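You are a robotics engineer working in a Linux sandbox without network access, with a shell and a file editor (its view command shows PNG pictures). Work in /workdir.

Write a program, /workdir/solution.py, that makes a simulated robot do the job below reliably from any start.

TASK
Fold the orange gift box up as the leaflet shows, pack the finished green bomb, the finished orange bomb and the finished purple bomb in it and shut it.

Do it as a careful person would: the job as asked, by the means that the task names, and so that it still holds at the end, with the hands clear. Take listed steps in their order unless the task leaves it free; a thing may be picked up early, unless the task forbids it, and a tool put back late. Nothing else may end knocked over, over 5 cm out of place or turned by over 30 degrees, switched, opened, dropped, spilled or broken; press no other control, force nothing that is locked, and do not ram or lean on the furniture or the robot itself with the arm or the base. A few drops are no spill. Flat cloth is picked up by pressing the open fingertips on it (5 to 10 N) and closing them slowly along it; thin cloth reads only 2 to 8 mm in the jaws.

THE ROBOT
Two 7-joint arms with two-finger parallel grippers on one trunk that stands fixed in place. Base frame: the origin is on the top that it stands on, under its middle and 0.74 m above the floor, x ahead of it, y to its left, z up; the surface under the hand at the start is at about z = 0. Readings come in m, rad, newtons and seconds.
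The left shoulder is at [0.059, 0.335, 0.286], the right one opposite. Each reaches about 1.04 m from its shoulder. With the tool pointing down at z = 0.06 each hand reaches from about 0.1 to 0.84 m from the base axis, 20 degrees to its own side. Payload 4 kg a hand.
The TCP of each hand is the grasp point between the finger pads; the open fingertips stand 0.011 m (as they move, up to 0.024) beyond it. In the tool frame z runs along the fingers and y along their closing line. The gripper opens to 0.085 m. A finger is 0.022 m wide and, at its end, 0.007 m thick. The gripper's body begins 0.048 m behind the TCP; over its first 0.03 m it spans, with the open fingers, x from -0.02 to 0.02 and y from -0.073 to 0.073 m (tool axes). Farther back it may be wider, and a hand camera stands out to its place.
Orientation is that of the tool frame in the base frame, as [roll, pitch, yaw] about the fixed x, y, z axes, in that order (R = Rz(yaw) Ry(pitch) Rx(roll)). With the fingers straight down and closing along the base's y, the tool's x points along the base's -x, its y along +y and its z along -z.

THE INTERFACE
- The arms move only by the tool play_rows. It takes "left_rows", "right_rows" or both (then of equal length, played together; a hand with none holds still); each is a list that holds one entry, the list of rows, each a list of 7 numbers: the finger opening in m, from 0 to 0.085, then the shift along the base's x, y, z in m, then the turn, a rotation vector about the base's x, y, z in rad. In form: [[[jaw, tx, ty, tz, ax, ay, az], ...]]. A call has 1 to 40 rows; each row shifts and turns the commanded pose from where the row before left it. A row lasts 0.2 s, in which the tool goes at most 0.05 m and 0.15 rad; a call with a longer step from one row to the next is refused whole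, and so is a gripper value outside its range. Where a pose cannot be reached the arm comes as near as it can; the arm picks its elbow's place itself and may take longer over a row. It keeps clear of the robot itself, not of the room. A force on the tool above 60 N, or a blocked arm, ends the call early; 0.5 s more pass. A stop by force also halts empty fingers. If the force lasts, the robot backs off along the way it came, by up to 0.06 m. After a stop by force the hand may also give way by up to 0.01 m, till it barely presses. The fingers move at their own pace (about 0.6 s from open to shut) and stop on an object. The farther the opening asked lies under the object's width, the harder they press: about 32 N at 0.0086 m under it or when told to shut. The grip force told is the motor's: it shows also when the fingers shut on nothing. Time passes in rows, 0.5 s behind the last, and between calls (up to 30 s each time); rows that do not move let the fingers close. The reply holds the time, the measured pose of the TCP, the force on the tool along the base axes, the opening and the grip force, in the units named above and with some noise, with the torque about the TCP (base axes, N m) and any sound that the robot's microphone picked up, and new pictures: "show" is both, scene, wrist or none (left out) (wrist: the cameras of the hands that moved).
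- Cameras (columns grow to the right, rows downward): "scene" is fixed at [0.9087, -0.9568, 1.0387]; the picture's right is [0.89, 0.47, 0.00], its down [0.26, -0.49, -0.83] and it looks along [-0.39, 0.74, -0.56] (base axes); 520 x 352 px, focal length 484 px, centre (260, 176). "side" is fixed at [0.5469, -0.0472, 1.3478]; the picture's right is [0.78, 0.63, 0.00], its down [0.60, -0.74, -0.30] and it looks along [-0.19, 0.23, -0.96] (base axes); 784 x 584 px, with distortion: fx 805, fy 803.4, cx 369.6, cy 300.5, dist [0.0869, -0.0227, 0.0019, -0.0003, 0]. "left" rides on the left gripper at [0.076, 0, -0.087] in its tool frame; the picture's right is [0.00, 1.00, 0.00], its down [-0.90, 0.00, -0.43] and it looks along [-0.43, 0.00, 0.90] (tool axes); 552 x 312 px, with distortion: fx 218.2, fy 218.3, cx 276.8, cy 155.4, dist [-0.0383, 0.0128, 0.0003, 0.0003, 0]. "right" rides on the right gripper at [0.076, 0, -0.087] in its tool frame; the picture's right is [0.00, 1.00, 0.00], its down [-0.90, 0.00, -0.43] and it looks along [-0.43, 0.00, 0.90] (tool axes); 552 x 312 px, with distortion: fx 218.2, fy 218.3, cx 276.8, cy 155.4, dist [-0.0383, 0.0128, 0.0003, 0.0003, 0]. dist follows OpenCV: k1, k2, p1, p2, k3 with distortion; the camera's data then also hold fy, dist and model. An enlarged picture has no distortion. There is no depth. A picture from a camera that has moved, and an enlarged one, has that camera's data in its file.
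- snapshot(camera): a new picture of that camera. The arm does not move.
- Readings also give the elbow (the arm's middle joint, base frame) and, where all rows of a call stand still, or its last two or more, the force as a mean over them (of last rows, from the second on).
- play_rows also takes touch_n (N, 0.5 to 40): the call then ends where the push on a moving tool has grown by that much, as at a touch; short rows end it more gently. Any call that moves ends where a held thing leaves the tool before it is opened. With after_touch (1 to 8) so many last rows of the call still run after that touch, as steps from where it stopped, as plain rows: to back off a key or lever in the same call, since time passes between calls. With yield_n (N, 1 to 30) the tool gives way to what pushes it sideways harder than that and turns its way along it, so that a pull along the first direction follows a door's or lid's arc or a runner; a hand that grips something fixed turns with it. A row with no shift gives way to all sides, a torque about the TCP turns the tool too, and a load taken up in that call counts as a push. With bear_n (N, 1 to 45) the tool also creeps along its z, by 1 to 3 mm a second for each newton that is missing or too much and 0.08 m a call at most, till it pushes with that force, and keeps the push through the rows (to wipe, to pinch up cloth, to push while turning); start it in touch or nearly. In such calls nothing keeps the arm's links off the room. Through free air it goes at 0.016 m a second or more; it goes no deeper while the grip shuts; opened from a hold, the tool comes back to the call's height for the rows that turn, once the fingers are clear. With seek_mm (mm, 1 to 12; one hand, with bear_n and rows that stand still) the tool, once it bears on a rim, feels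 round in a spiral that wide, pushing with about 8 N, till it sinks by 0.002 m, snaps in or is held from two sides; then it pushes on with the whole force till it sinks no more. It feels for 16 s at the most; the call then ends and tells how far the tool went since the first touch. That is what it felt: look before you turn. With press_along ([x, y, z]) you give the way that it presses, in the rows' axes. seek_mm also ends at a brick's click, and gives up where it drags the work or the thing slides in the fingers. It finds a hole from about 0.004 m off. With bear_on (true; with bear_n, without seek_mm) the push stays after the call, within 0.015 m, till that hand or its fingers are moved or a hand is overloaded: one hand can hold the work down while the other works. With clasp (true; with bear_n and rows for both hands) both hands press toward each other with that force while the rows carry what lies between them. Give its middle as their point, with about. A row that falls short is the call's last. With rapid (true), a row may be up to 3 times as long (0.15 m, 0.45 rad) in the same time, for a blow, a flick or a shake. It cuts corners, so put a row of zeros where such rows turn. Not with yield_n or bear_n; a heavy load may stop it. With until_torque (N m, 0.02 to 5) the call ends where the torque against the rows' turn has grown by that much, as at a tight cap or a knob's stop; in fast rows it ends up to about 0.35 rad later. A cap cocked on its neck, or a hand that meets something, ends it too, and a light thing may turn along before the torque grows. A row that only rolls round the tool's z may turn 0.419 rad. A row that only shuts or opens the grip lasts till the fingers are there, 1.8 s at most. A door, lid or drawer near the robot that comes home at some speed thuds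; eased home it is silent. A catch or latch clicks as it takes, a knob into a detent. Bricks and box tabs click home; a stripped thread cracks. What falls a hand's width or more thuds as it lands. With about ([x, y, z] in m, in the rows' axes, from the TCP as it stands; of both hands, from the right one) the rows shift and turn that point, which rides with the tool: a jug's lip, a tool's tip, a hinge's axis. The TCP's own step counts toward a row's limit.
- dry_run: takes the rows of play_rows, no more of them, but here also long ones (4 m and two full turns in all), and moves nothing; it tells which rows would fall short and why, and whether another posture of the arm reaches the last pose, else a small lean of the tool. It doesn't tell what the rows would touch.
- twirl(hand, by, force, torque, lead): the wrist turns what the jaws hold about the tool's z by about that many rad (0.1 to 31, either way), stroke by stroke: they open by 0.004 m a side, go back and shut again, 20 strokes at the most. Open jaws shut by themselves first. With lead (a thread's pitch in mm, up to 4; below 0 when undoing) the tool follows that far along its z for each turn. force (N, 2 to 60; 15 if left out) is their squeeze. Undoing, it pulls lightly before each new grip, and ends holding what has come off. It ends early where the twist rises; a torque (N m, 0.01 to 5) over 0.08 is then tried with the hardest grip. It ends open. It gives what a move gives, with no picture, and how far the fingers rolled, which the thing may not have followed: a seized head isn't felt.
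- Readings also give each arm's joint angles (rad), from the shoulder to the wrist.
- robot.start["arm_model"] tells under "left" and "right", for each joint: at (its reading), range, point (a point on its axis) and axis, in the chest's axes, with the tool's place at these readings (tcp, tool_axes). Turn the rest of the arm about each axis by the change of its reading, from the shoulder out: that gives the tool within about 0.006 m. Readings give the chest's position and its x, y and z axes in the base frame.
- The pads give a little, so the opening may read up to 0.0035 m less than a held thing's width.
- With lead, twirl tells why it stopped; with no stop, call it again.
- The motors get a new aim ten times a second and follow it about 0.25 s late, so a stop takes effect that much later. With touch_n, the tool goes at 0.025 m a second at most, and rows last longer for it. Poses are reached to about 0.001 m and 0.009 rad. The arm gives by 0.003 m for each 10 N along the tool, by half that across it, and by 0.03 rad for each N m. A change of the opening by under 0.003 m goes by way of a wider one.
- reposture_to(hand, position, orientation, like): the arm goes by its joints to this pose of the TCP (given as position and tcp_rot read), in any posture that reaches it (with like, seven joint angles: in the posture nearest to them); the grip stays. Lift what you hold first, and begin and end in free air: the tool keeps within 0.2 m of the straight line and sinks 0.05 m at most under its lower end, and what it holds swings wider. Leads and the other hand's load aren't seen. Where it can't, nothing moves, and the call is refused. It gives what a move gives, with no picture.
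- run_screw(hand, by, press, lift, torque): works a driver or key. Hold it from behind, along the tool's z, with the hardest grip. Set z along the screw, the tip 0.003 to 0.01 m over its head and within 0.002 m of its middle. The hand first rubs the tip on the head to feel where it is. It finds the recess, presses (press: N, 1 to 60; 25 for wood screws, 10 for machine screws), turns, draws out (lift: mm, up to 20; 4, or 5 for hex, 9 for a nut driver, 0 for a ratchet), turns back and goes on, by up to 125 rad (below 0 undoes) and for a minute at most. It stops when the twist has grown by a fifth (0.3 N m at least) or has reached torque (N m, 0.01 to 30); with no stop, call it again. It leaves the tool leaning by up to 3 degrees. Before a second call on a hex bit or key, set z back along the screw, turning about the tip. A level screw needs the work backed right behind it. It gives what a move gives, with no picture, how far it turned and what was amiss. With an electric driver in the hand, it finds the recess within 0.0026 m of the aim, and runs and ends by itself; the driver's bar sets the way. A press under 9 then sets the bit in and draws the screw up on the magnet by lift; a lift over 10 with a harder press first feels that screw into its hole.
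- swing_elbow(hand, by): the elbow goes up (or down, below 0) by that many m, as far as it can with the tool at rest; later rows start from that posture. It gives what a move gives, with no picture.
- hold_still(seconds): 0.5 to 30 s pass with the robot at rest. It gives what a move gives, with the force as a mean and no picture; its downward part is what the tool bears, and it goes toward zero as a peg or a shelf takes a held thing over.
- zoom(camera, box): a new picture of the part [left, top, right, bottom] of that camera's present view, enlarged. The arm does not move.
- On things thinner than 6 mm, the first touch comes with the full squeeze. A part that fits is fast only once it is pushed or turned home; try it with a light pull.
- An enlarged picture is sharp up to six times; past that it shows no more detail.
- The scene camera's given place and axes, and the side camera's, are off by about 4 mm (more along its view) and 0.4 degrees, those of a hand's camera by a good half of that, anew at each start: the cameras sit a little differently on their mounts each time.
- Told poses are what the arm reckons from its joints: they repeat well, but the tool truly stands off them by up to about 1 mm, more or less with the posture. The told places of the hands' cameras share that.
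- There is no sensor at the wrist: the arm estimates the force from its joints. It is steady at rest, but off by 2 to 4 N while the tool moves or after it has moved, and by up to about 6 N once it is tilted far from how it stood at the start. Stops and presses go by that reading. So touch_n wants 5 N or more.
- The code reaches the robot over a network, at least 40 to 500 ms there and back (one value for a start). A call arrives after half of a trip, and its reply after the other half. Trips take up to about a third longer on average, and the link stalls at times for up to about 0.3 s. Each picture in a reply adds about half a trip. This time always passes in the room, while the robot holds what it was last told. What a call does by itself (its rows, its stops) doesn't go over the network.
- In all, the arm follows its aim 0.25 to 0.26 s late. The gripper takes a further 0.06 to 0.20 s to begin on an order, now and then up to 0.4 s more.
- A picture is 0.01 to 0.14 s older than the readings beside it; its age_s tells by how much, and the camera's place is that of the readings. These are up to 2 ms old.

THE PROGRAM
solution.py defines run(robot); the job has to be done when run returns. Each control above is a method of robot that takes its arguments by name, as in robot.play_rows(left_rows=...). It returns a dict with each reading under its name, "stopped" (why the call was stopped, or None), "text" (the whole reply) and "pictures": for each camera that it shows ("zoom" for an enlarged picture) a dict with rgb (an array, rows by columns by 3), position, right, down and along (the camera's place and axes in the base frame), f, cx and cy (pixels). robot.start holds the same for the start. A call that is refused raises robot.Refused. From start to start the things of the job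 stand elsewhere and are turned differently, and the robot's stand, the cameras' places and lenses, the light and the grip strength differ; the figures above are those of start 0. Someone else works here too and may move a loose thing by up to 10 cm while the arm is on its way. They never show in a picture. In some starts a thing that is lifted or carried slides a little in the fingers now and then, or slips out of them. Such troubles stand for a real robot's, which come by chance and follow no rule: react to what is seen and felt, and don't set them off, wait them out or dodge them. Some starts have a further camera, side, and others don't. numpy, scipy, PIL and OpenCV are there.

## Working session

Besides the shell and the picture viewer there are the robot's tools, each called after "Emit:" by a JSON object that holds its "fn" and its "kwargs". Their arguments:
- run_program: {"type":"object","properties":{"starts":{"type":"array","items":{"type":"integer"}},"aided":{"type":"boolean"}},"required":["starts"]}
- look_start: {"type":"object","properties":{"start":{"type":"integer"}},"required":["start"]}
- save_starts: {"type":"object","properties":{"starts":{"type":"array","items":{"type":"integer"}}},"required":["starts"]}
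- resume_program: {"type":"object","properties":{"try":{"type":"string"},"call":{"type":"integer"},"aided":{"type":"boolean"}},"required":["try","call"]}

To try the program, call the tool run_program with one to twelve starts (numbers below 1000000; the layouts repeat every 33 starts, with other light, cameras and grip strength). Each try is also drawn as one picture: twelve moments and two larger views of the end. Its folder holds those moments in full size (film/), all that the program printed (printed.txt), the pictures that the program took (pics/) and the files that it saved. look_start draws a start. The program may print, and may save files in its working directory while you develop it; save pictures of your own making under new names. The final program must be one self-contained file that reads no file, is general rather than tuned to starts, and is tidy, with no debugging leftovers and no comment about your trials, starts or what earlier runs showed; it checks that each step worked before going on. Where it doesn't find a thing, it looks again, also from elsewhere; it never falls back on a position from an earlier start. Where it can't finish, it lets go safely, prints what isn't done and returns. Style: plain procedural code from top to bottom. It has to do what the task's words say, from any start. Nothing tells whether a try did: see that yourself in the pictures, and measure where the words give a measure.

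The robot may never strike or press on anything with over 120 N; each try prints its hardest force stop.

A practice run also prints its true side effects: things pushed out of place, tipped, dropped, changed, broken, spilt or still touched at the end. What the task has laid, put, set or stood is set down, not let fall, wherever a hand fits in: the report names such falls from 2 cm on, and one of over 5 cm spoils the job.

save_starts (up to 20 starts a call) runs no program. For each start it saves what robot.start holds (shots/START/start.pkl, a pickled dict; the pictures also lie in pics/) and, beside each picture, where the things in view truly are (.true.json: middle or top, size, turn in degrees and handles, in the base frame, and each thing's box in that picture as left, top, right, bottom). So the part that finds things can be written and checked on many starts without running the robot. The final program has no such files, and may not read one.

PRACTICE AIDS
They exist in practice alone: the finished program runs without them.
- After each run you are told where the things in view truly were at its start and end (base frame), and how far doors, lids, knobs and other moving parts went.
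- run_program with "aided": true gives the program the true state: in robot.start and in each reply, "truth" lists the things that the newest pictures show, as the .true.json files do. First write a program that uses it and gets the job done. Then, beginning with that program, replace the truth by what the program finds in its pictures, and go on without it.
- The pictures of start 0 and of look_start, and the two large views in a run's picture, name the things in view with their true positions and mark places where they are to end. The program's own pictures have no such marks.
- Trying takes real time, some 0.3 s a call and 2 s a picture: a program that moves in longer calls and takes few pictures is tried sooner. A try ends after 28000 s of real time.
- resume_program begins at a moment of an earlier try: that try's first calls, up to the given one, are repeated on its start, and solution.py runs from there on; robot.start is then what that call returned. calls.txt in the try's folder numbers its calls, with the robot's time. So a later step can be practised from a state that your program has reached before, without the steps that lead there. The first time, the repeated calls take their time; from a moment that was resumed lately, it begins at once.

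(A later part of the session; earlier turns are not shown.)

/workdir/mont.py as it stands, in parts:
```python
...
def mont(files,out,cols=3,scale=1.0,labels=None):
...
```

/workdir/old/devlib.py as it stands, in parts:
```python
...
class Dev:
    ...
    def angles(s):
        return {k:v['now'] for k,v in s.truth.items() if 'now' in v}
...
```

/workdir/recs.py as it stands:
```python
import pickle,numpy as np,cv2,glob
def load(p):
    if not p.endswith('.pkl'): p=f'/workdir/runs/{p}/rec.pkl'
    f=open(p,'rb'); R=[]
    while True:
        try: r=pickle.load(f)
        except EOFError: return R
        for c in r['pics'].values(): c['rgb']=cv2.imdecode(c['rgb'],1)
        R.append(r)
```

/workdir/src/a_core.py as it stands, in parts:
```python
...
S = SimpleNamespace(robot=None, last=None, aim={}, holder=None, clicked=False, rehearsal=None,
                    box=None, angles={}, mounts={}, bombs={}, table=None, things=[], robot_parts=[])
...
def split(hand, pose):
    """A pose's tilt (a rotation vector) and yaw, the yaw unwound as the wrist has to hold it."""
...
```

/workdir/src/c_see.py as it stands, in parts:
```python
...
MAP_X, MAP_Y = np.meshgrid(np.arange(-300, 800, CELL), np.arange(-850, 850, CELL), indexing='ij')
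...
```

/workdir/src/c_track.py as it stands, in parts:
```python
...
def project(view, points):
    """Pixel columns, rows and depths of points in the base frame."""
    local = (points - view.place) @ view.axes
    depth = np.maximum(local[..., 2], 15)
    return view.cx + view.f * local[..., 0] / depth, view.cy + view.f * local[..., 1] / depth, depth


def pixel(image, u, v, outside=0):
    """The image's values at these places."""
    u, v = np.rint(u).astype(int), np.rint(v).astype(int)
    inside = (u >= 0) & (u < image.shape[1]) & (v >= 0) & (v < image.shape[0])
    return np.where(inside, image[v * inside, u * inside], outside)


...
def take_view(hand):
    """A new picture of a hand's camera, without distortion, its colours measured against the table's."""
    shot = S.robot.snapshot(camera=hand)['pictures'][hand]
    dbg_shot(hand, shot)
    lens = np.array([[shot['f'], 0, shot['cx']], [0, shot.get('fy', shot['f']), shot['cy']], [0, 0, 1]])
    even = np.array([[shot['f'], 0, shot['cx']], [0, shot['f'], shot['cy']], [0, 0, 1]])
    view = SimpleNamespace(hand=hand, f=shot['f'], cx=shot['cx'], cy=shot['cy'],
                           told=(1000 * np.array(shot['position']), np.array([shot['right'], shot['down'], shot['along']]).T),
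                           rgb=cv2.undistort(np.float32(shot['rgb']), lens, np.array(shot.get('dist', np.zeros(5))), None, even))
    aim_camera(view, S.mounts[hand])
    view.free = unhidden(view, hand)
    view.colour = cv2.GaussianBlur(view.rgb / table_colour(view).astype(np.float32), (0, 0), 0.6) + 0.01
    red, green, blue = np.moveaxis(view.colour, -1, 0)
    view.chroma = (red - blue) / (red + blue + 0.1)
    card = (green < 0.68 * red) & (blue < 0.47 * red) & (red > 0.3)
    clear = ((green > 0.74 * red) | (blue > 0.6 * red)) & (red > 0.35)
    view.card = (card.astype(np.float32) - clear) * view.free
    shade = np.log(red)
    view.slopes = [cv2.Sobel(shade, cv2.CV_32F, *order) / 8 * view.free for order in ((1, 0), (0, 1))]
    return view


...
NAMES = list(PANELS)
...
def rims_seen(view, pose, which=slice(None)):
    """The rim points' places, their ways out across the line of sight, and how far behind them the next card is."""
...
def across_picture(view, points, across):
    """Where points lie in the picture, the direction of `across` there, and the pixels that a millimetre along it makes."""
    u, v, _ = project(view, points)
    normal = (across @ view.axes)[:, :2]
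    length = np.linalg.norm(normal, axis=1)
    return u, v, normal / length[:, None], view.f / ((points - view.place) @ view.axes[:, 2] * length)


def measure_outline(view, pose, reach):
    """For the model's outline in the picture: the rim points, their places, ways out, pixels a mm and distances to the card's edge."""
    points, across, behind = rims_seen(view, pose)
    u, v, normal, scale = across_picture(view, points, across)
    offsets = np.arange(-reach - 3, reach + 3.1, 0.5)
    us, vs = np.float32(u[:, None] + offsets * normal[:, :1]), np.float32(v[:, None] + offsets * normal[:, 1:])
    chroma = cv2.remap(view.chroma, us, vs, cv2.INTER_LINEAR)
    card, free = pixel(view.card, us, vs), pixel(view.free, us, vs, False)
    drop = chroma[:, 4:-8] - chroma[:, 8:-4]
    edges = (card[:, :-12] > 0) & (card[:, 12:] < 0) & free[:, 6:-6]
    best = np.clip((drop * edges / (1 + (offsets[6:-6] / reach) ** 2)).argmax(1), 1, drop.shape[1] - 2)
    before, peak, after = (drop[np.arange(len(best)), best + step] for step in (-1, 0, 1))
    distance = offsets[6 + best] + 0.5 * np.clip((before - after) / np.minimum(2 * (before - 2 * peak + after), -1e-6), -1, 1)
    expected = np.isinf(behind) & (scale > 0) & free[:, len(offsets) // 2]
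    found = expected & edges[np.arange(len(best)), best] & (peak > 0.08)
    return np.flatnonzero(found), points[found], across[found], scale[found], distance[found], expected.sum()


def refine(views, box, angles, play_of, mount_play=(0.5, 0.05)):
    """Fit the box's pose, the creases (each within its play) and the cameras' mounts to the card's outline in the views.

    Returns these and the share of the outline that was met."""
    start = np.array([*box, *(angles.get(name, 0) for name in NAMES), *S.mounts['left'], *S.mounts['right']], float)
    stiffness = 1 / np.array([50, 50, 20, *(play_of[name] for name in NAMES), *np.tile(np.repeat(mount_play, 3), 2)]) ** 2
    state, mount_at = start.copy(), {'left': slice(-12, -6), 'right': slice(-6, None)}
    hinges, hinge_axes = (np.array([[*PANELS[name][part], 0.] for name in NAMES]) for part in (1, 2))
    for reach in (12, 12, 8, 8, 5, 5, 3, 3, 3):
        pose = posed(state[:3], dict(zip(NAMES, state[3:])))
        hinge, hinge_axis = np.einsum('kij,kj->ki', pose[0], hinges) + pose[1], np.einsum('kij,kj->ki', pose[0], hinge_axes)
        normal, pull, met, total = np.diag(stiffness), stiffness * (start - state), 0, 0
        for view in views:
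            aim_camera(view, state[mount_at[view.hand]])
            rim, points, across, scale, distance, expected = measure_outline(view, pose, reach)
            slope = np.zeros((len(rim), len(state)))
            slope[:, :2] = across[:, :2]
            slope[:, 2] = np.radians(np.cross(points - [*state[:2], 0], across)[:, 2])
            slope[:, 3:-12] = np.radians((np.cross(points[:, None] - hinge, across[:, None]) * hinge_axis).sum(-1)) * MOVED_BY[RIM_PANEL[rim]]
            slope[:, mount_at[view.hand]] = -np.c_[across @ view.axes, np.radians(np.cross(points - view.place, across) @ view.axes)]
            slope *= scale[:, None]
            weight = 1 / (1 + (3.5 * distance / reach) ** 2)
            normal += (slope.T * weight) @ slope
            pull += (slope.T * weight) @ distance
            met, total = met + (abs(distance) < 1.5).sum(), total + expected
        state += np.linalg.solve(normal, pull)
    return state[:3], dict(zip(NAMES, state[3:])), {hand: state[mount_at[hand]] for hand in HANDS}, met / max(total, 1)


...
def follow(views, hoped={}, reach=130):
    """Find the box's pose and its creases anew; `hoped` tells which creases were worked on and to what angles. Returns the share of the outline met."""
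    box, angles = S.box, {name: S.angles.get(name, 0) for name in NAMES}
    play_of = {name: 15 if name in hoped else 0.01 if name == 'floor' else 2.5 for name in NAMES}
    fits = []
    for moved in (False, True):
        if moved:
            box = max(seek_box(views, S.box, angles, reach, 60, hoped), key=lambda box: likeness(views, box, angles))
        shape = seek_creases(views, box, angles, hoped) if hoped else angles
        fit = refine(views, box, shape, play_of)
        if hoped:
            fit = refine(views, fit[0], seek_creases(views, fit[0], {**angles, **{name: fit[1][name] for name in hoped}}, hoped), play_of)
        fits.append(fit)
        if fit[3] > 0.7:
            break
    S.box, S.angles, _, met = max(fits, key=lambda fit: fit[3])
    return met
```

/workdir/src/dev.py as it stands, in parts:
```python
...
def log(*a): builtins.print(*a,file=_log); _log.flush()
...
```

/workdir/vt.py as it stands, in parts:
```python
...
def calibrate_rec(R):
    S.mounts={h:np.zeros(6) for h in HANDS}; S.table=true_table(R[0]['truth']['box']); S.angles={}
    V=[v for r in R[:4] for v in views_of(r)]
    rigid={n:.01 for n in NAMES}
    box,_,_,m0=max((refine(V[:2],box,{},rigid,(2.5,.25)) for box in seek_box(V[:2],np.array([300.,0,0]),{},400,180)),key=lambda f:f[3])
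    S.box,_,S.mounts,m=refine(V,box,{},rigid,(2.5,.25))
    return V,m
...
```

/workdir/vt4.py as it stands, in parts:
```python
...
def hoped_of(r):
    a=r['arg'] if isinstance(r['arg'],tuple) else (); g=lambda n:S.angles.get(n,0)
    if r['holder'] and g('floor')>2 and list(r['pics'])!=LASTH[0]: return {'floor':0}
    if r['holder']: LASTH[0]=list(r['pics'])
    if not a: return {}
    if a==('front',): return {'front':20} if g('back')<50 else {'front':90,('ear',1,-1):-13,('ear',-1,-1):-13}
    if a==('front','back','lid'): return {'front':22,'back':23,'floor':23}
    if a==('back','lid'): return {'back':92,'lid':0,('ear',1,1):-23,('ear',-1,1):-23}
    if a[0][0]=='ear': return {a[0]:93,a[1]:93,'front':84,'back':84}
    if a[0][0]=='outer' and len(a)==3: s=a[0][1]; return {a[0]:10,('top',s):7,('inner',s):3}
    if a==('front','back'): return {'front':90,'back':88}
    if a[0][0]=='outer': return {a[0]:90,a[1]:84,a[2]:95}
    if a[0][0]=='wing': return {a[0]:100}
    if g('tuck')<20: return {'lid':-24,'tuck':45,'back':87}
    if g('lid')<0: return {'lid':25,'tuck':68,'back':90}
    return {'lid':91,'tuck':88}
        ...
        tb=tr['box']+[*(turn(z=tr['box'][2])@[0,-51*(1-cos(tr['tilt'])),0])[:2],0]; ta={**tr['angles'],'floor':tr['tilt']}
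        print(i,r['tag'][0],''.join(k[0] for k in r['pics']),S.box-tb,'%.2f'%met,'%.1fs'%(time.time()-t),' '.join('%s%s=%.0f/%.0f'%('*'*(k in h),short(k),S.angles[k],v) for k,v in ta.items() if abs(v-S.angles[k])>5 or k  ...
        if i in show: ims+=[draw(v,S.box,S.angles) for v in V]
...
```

View /workdir/v/a.png

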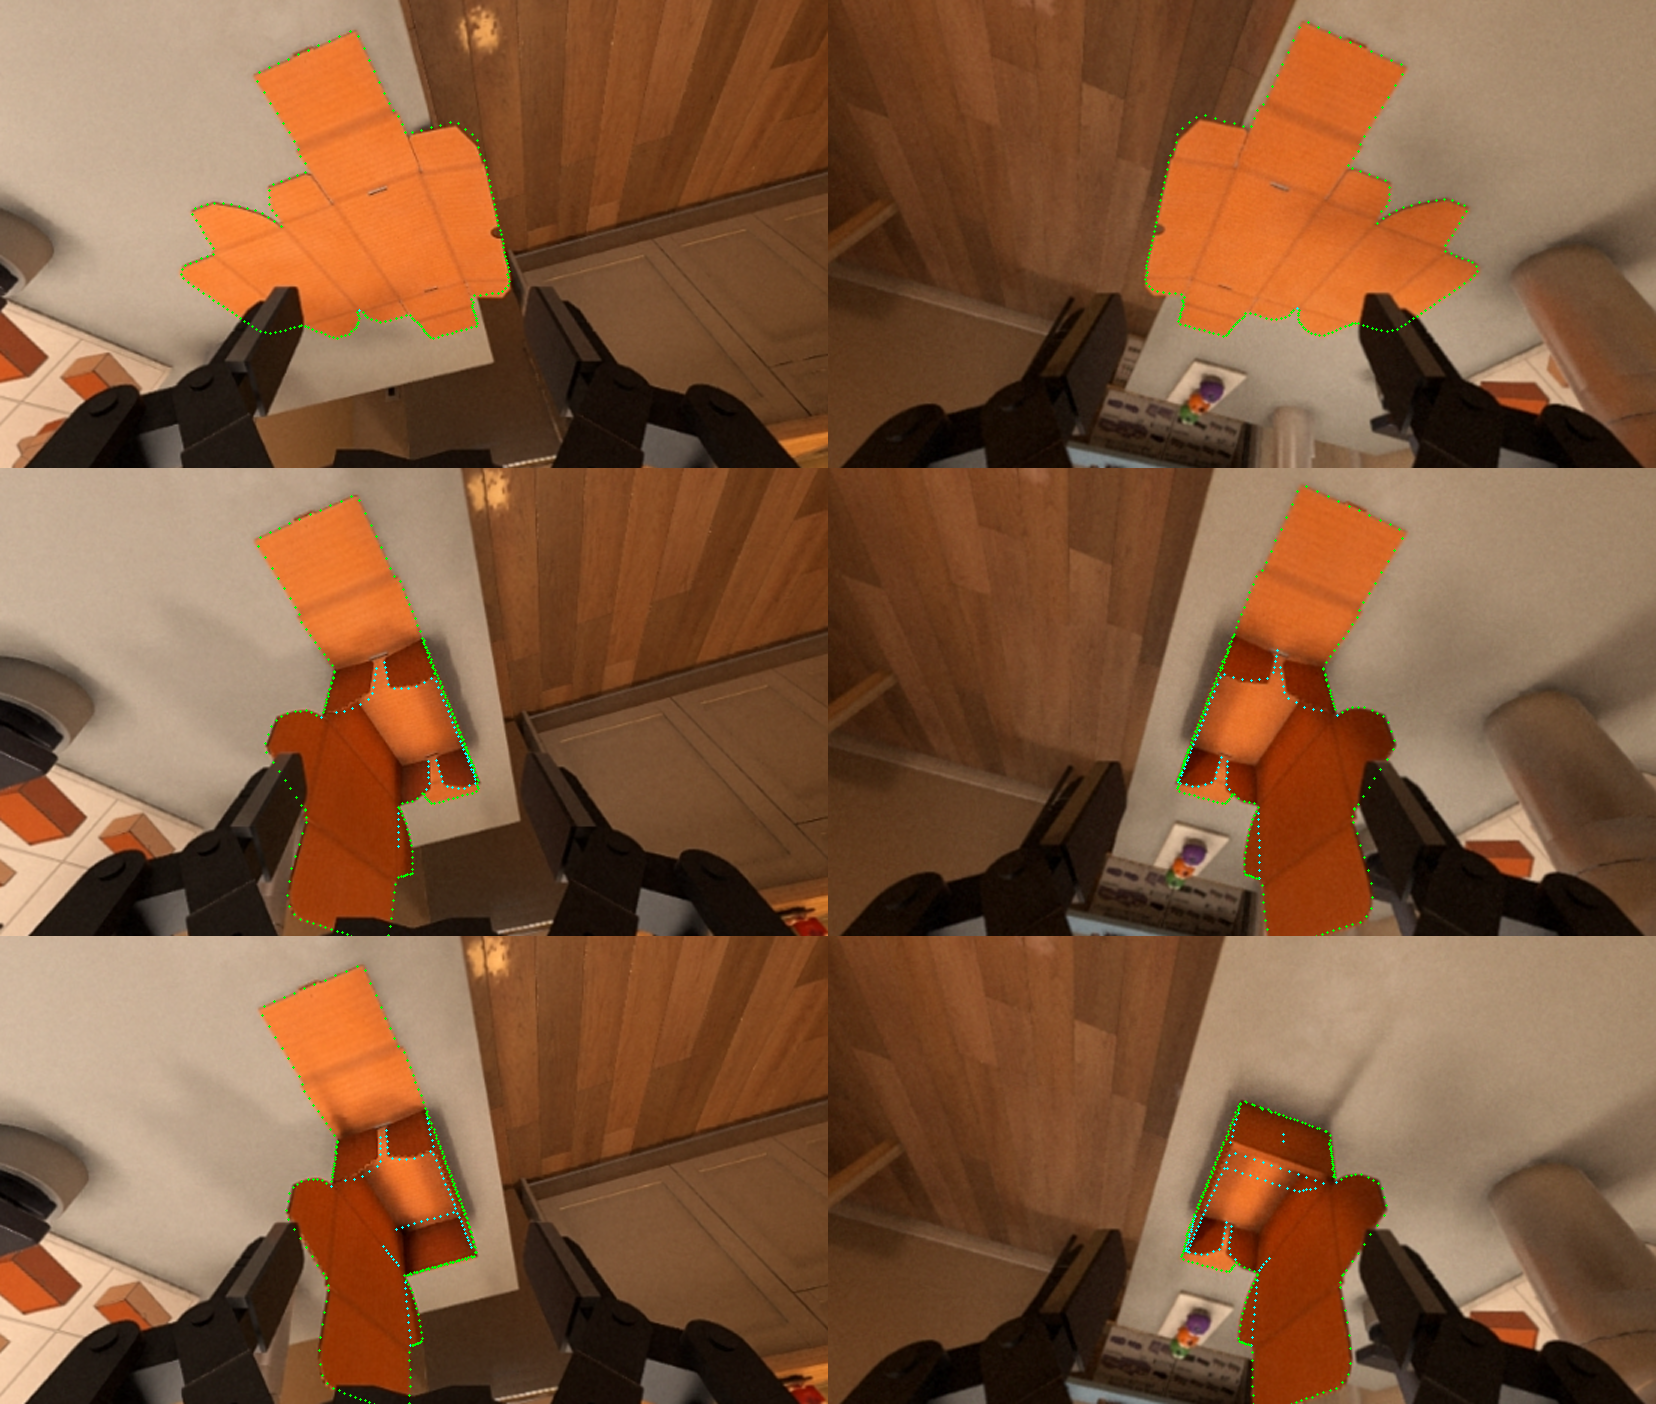

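```bash
cd /workdir && python3 - <<'EOF'
s=open('src/c_track.py').read()
a=s.index('def measure_outline('); b=s.index('def refine(')
s=s[:a]+'''def measure_outline(view, pose, reach):
    """Measure, in pixels, how far the card's edges lie from the model's: by colour against the table, else by shading.

    Returns the rim points found, their places, ways out, pixels a mm and distances, and how many of the outline's points were met and sought."""
    points, across, behind = rims_seen(view, pose)
    u, v, normal, scale = across_picture(view, points, across)
    offsets = np.arange(-reach - 3, reach + 3.1, 0.5)
    us, vs = np.float32(u[:, None] + offsets * normal[:, :1]), np.float32(v[:, None] + offsets * normal[:, 1:])
    chroma, shade = (cv2.remap(image, us, vs, cv2.INTER_LINEAR) for image in (view.chroma, view.shade))
    card, free = pixel(view.card, us, vs), pixel(view.free, us, vs, False)
    inside = (card[:, :-12] > 0) & free[:, 6:-6] & free[:, 12:]
    against_table = inside & (card[:, 12:] < 0) & np.isinf(behind)[:, None]
    shaded = ~against_table.any(1, keepdims=True) & (reach < 6)
    step = np.where(shaded, abs(shade[:, 4:-8] - shade[:, 8:-4]) / 2, chroma[:, 4:-8] - chroma[:, 8:-4])
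    edges = np.where(shaded, inside, against_table)
    best = np.clip((step * edges / (1 + (offsets[6:-6] / reach) ** 2)).argmax(1), 1, step.shape[1] - 2)
    before, peak, after = (step[np.arange(len(best)), best + shift] for shift in (-1, 0, 1))
    distance = offsets[6 + best] + 0.5 * np.clip((before - after) / np.minimum(2 * (before - 2 * peak + after), -1e-6), -1, 1)
    shown = (behind > 8) & (scale > 0) & free[:, len(offsets) // 2]
    found, sought = shown & edges[np.arange(len(best)), best] & (peak > 0.08), shown & np.isinf(behind)
    return np.flatnonzero(found), points[found], across[found], scale[found], distance[found], (found & sought & (abs(distance) < 1.5)).sum(), sought.sum()


'''+s[b:]
s=s.replace("rim, points, across, scale, distance, expected = measure_outline(view, pose, reach)","rim, points, across, scale, distance, hits, sought = measure_outline(view, pose, reach)")
s=s.replace("met, total = met + (abs(distance) < 1.5).sum(), total + expected","met, total = met + hits, total + sought")
s=s.replace("""    shade = np.log(red)
    view.slopes = [cv2.Sobel(shade, cv2.CV_32F, *order)""","""    view.shade = np.log(red)
    view.slopes = [cv2.Sobel(view.shade, cv2.CV_32F, *order)""")
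s=s.replace("""    S.box, S.angles, _, met = max(fits, key=lambda fit: fit[3])
""","""    S.box, found, _, met = max(fits, key=lambda fit: fit[3])
    S.angles = {name: found[name] if name in hoped or (name in ('front', 'back', 'lid') and angles['back'] > 50) else angles[name] for name in NAMES}
""")
open('src/c_track.py','w').write(s)
s=open('vt4.py').read()
s=s.replace("if a[0][0]=='outer': return {a[0]:90,a[1]:84,a[2]:95}","if a[0][0]=='outer':\n        S.angles.update({a[1]:84,a[2]:95}); return {a[0]:90}")
s=s.replace("abs(v-S.angles[k])>5 or k in h or","abs(v-S.angles[k])>5 and k in('front','back','lid') or k in h or")
open('vt4.py','w').write(s)
EOF
python3 vt4.py 057_start46 | grep '='; python3 vt4.py 057_start54 | grep '='
```

```text
9 l lr [-0.   0.3  0. ] 0.89 0.3s *FR=19/19
12 l lr [ 0.4 -0.2  0.1] 0.92 0.6s *FR=23/22 *BA=23/23 *FL=23/23
14 l l [0.1 0.9 0. ] 0.86 0.1s BA=23/21 *FL=1/0
15 l lr [-0.4  0.1 -0.6] 0.85 1.5s *BA=91/92 *LI=5/1 *E++=-20/-23 *E-+=-21/-23
16 l lr [-0.3  0.1 -0.6] 0.87 0.1s FR=19/21
18 l lr [-0.7  0.4 -0.4] 0.90 1.3s *FR=87/90 *E+-=-11/-13 *E--=-10/-13
19 l lr [-0.3  0.6 -0.1] 0.92 0.1s FR=87/89
20 l l [ 0.3  0.4 -0.2] 0.85 0.0s FR=87/89
21 l lr [-0.1  0.9 -0.1] 0.92 1.4s *FR=81/82 *BA=84/83 *E++=91/91 *E+-=93/96
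22 l lr [-0.   1.  -0.1] 0.94 0.1s FR=88/90
24 l lr [ 0.1  0.  -0.3] 0.91 1.4s *FR=84/84 *BA=83/83 *E-+=95/95 *E--=92/93
27 l lr [ 0.3  1.  -0.3] 0.95 0.8s *O-=13/8 *T-=1/8 *I-=3/6
30 l lr [ 0.3  0.8 -0.4] 0.97 0.5s *FR=89/90 *BA=89/89
33 l lr [-0.8  0.7 -0.5] 0.98 0.3s *O-=93/90
35 l l [ 0.   0.5 -0.7] 0.94 0.0s FR=88/90
36 l lr [-0.5  0.4 -0.2] 0.95 0.8s *O+=13/13 *T+=-3/6 *I+=7/1
37 l lr [-0.4  0.7 -0.2] 0.95 0.1s FR=89/90
39 l lr [-0.6  0.5  0.3] 0.98 0.3s *O+=93/90
40 l lr [-0.3  1.2 -0.1] 0.97 0.1s FR=89/90
42 l lr [-0.2  0.7 -0.1] 0.95 0.5s FR=89/90 *W+=98/100
44 l r [-1.1  1.8  0.4] 0.97 0.0s BA=87/89
45 l lr [-0.9  0.6  0.2] 0.92 0.5s *W-=84/101
46 l lr [-1.   0.7  0.2] 0.92 0.1s FR=89/90
48 l lr [-0.4  0.8 -0. ] 0.95 1.4s *BA=88/86 *LI=-26/-24 *TU=47/92
49 l lr [-0.3  0.2 -0.2] 0.94 0.1s FR=88/90
63 l lr [-0.6  0.6 -0.4] 0.97 1.3s *BA=92/90 *LI=33/34 *TU=69/68
65 l lr [-0.2  0.2  0.2] 0.96 0.8s FR=91/88 *LI=74/74 *TU=133/102
67 l lr [-0.4  1.1  0.1] 0.99 0.9s *LI=88/91 *TU=99/88
8 l lr [-0.3 -1.2  0.4] 0.93 0.3s *FR=16/19
9 l lr [-0.3 -1.2  0.4] 0.93 0.1s FR=16/19
10 l l [-0.5 -0.2  0.4] 0.94 0.0s FR=16/19
11 l lr [-1.3 -0.3  0.5] 0.95 0.7s *FR=22/21 *BA=23/24 *FL=23/24
13 l r [ 0.1 -2.7 -0.2] 0.92 0.1s BA=23/21 *FL=2/0
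14 l lr [-0.4 -0.3  0.1] 0.90 1.7s FR=22/20 *BA=92/91 *LI=4/1 *E++=-16/-19 *E-+=-17/-19
15 l lr [-0.5 -0.6  0.1] 0.93 0.1s FR=16/20
16 l r [ 0.4 -1.4  0. ] 0.80 0.1s FR=15/20 *FL=2/0
17 l lr [-0.2 -1.1 -0.4] 0.89 1.4s *FR=86/90 *E+-=-11/-13 *E--=-10/-13
18 l lr [-0.4 -0.6 -0. ] 0.90 0.1s FR=86/90
19 l r [-0.8 -1.2  0.2] 0.86 0.1s *FL=1/0
20 l lr [-0.5 -0.3 -0.2] 0.92 1.6s *FR=83/84 *BA=81/80 *E-+=96/94 *E--=18/93
21 l lr [-0.6 -0.9 -0.4] 0.94 0.1s FR=87/89
23 l lr [ 0.2 -0.7 -0.1] 0.89 1.5s *FR=86/85 *BA=81/81 *E++=95/96 *E+-=6/92
26 l lr [ 0.3 -0.5  0.1] 0.93 0.9s *O+=14/10 *T+=0/10 *I+=1/1
29 l lr [-1.1 -0.9 -0.6] 0.92 0.5s *FR=89/90 *BA=89/87
32 l lr [-1.3 -0.7 -0.2] 0.95 0.3s *O+=94/90
35 l lr [-1.4 -0.9  0.5] 0.94 0.9s *O-=14/12 *T-=1/5 *I-=4/3
38 l lr [-1.4 -0.2 -0.4] 0.89 0.3s *O-=93/90
41 l lr [-1.2 -0.6 -0.4] 0.85 0.5s BA=89/91 LI=4/-1 *W-=98/101
43 l l [-0.9 -1.3 -0.7] 0.81 0.0s BA=89/91 LI=5/-1
44 l lr [-0.5 -0.8 -0.3] 0.83 0.6s *W+=104/102
47 l lr [-1.1 -0.9 -0.1] 0.84 1.4s *BA=89/88 *LI=-27/-27 *TU=46/91
61 l lr [ 1.8 -1.3  0.3] 0.81 1.4s FR=86/83 *BA=89/90 *LI=36/35 *TU=67/68
62 l lr [ 2.1 -1.3  0.3] 0.80 0.1s FR=85/83
63 l lr [-0.5 -1.2 -0.5] 0.98 0.9s *LI=45/44 *TU=66/68
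65 l lr [-1.1 -1.   0.1] 0.98 1.0s *LI=47/47 *TU=66/68
67 l lr [-1.2 -0.8 -0.6] 0.97 1.0s *LI=52/52 *TU=67/68
69 l lr [-0.9 -0.7 -0.6] 0.95 0.1s FR=81/82
70 l lr [-0.7 -1.3 -0.6] 0.90 0.9s FR=86/82 *LI=78/78 *TU=90/90
71 l lr [ 0.3 -1.6 -0.5] 0.90 0.1s FR=88/82
72 l lr [-0.5 -0.6 -0.5] 0.94 0.9s *LI=92/97 *TU=80/82
```

```bash
cd /workdir && python3 vt4.py 057_start54 20 > /dev/null; cp v/a.png v/b.png;  python3 vt4.py 057_start46 45 > /dev/null; python3 -c "
import cv2,numpy as np
cv2.imwrite('v/a.png',np.vstack([cv2.imread('v/b.png'),cv2.imread('v/a.png')]))"
```

```text
(no output)
```

View /workdir/v/a.png

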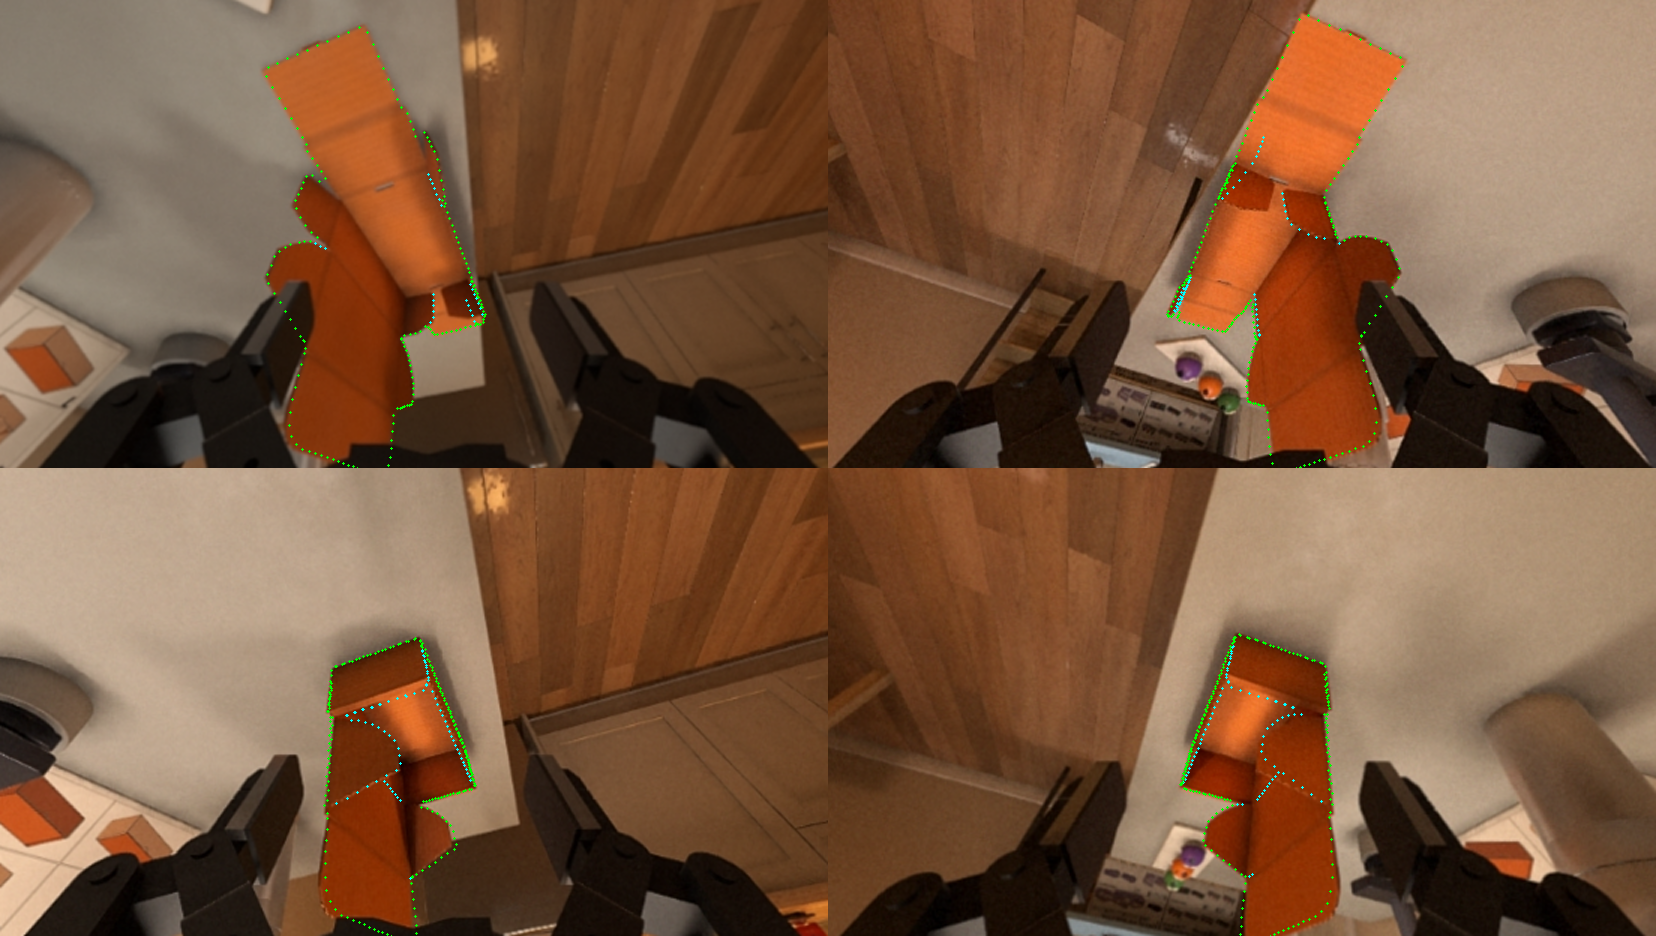

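```bash
cd /workdir && cat > vt5.py <<'EOF'
from vt import *
ims=[]
for run in '049_start0 050_start10 057_start47 057_start51 057_start55 057_start59 057_start63 057_start58'.split():
    R=load(run); V,m=calibrate_rec(R)
    P=np.stack([MAP_X,MAP_Y,0*MAP_X],-1); st=[]
    for v in V:
        u,w,_=project(v,P); fr=pixel(v.free,u,w,False)
        st.append(np.where(fr[...,None],np.dstack([pixel(v.colour[...,k],u,w) for k in (2,1,0)]),np.nan))
    import warnings; warnings.simplefilter('ignore')
    im=np.nan_to_num(np.nanmedian(st,0)*150); im[abs(S.table)<3]=(0,255,0)
    ims.append(np.uint8(np.clip(im,0,255))[::-1,::-1])
mont(ims,'v/a.png',3,1.3,['']*len(ims))
EOF
python3 vt5.py
```

```text
(no output)
```

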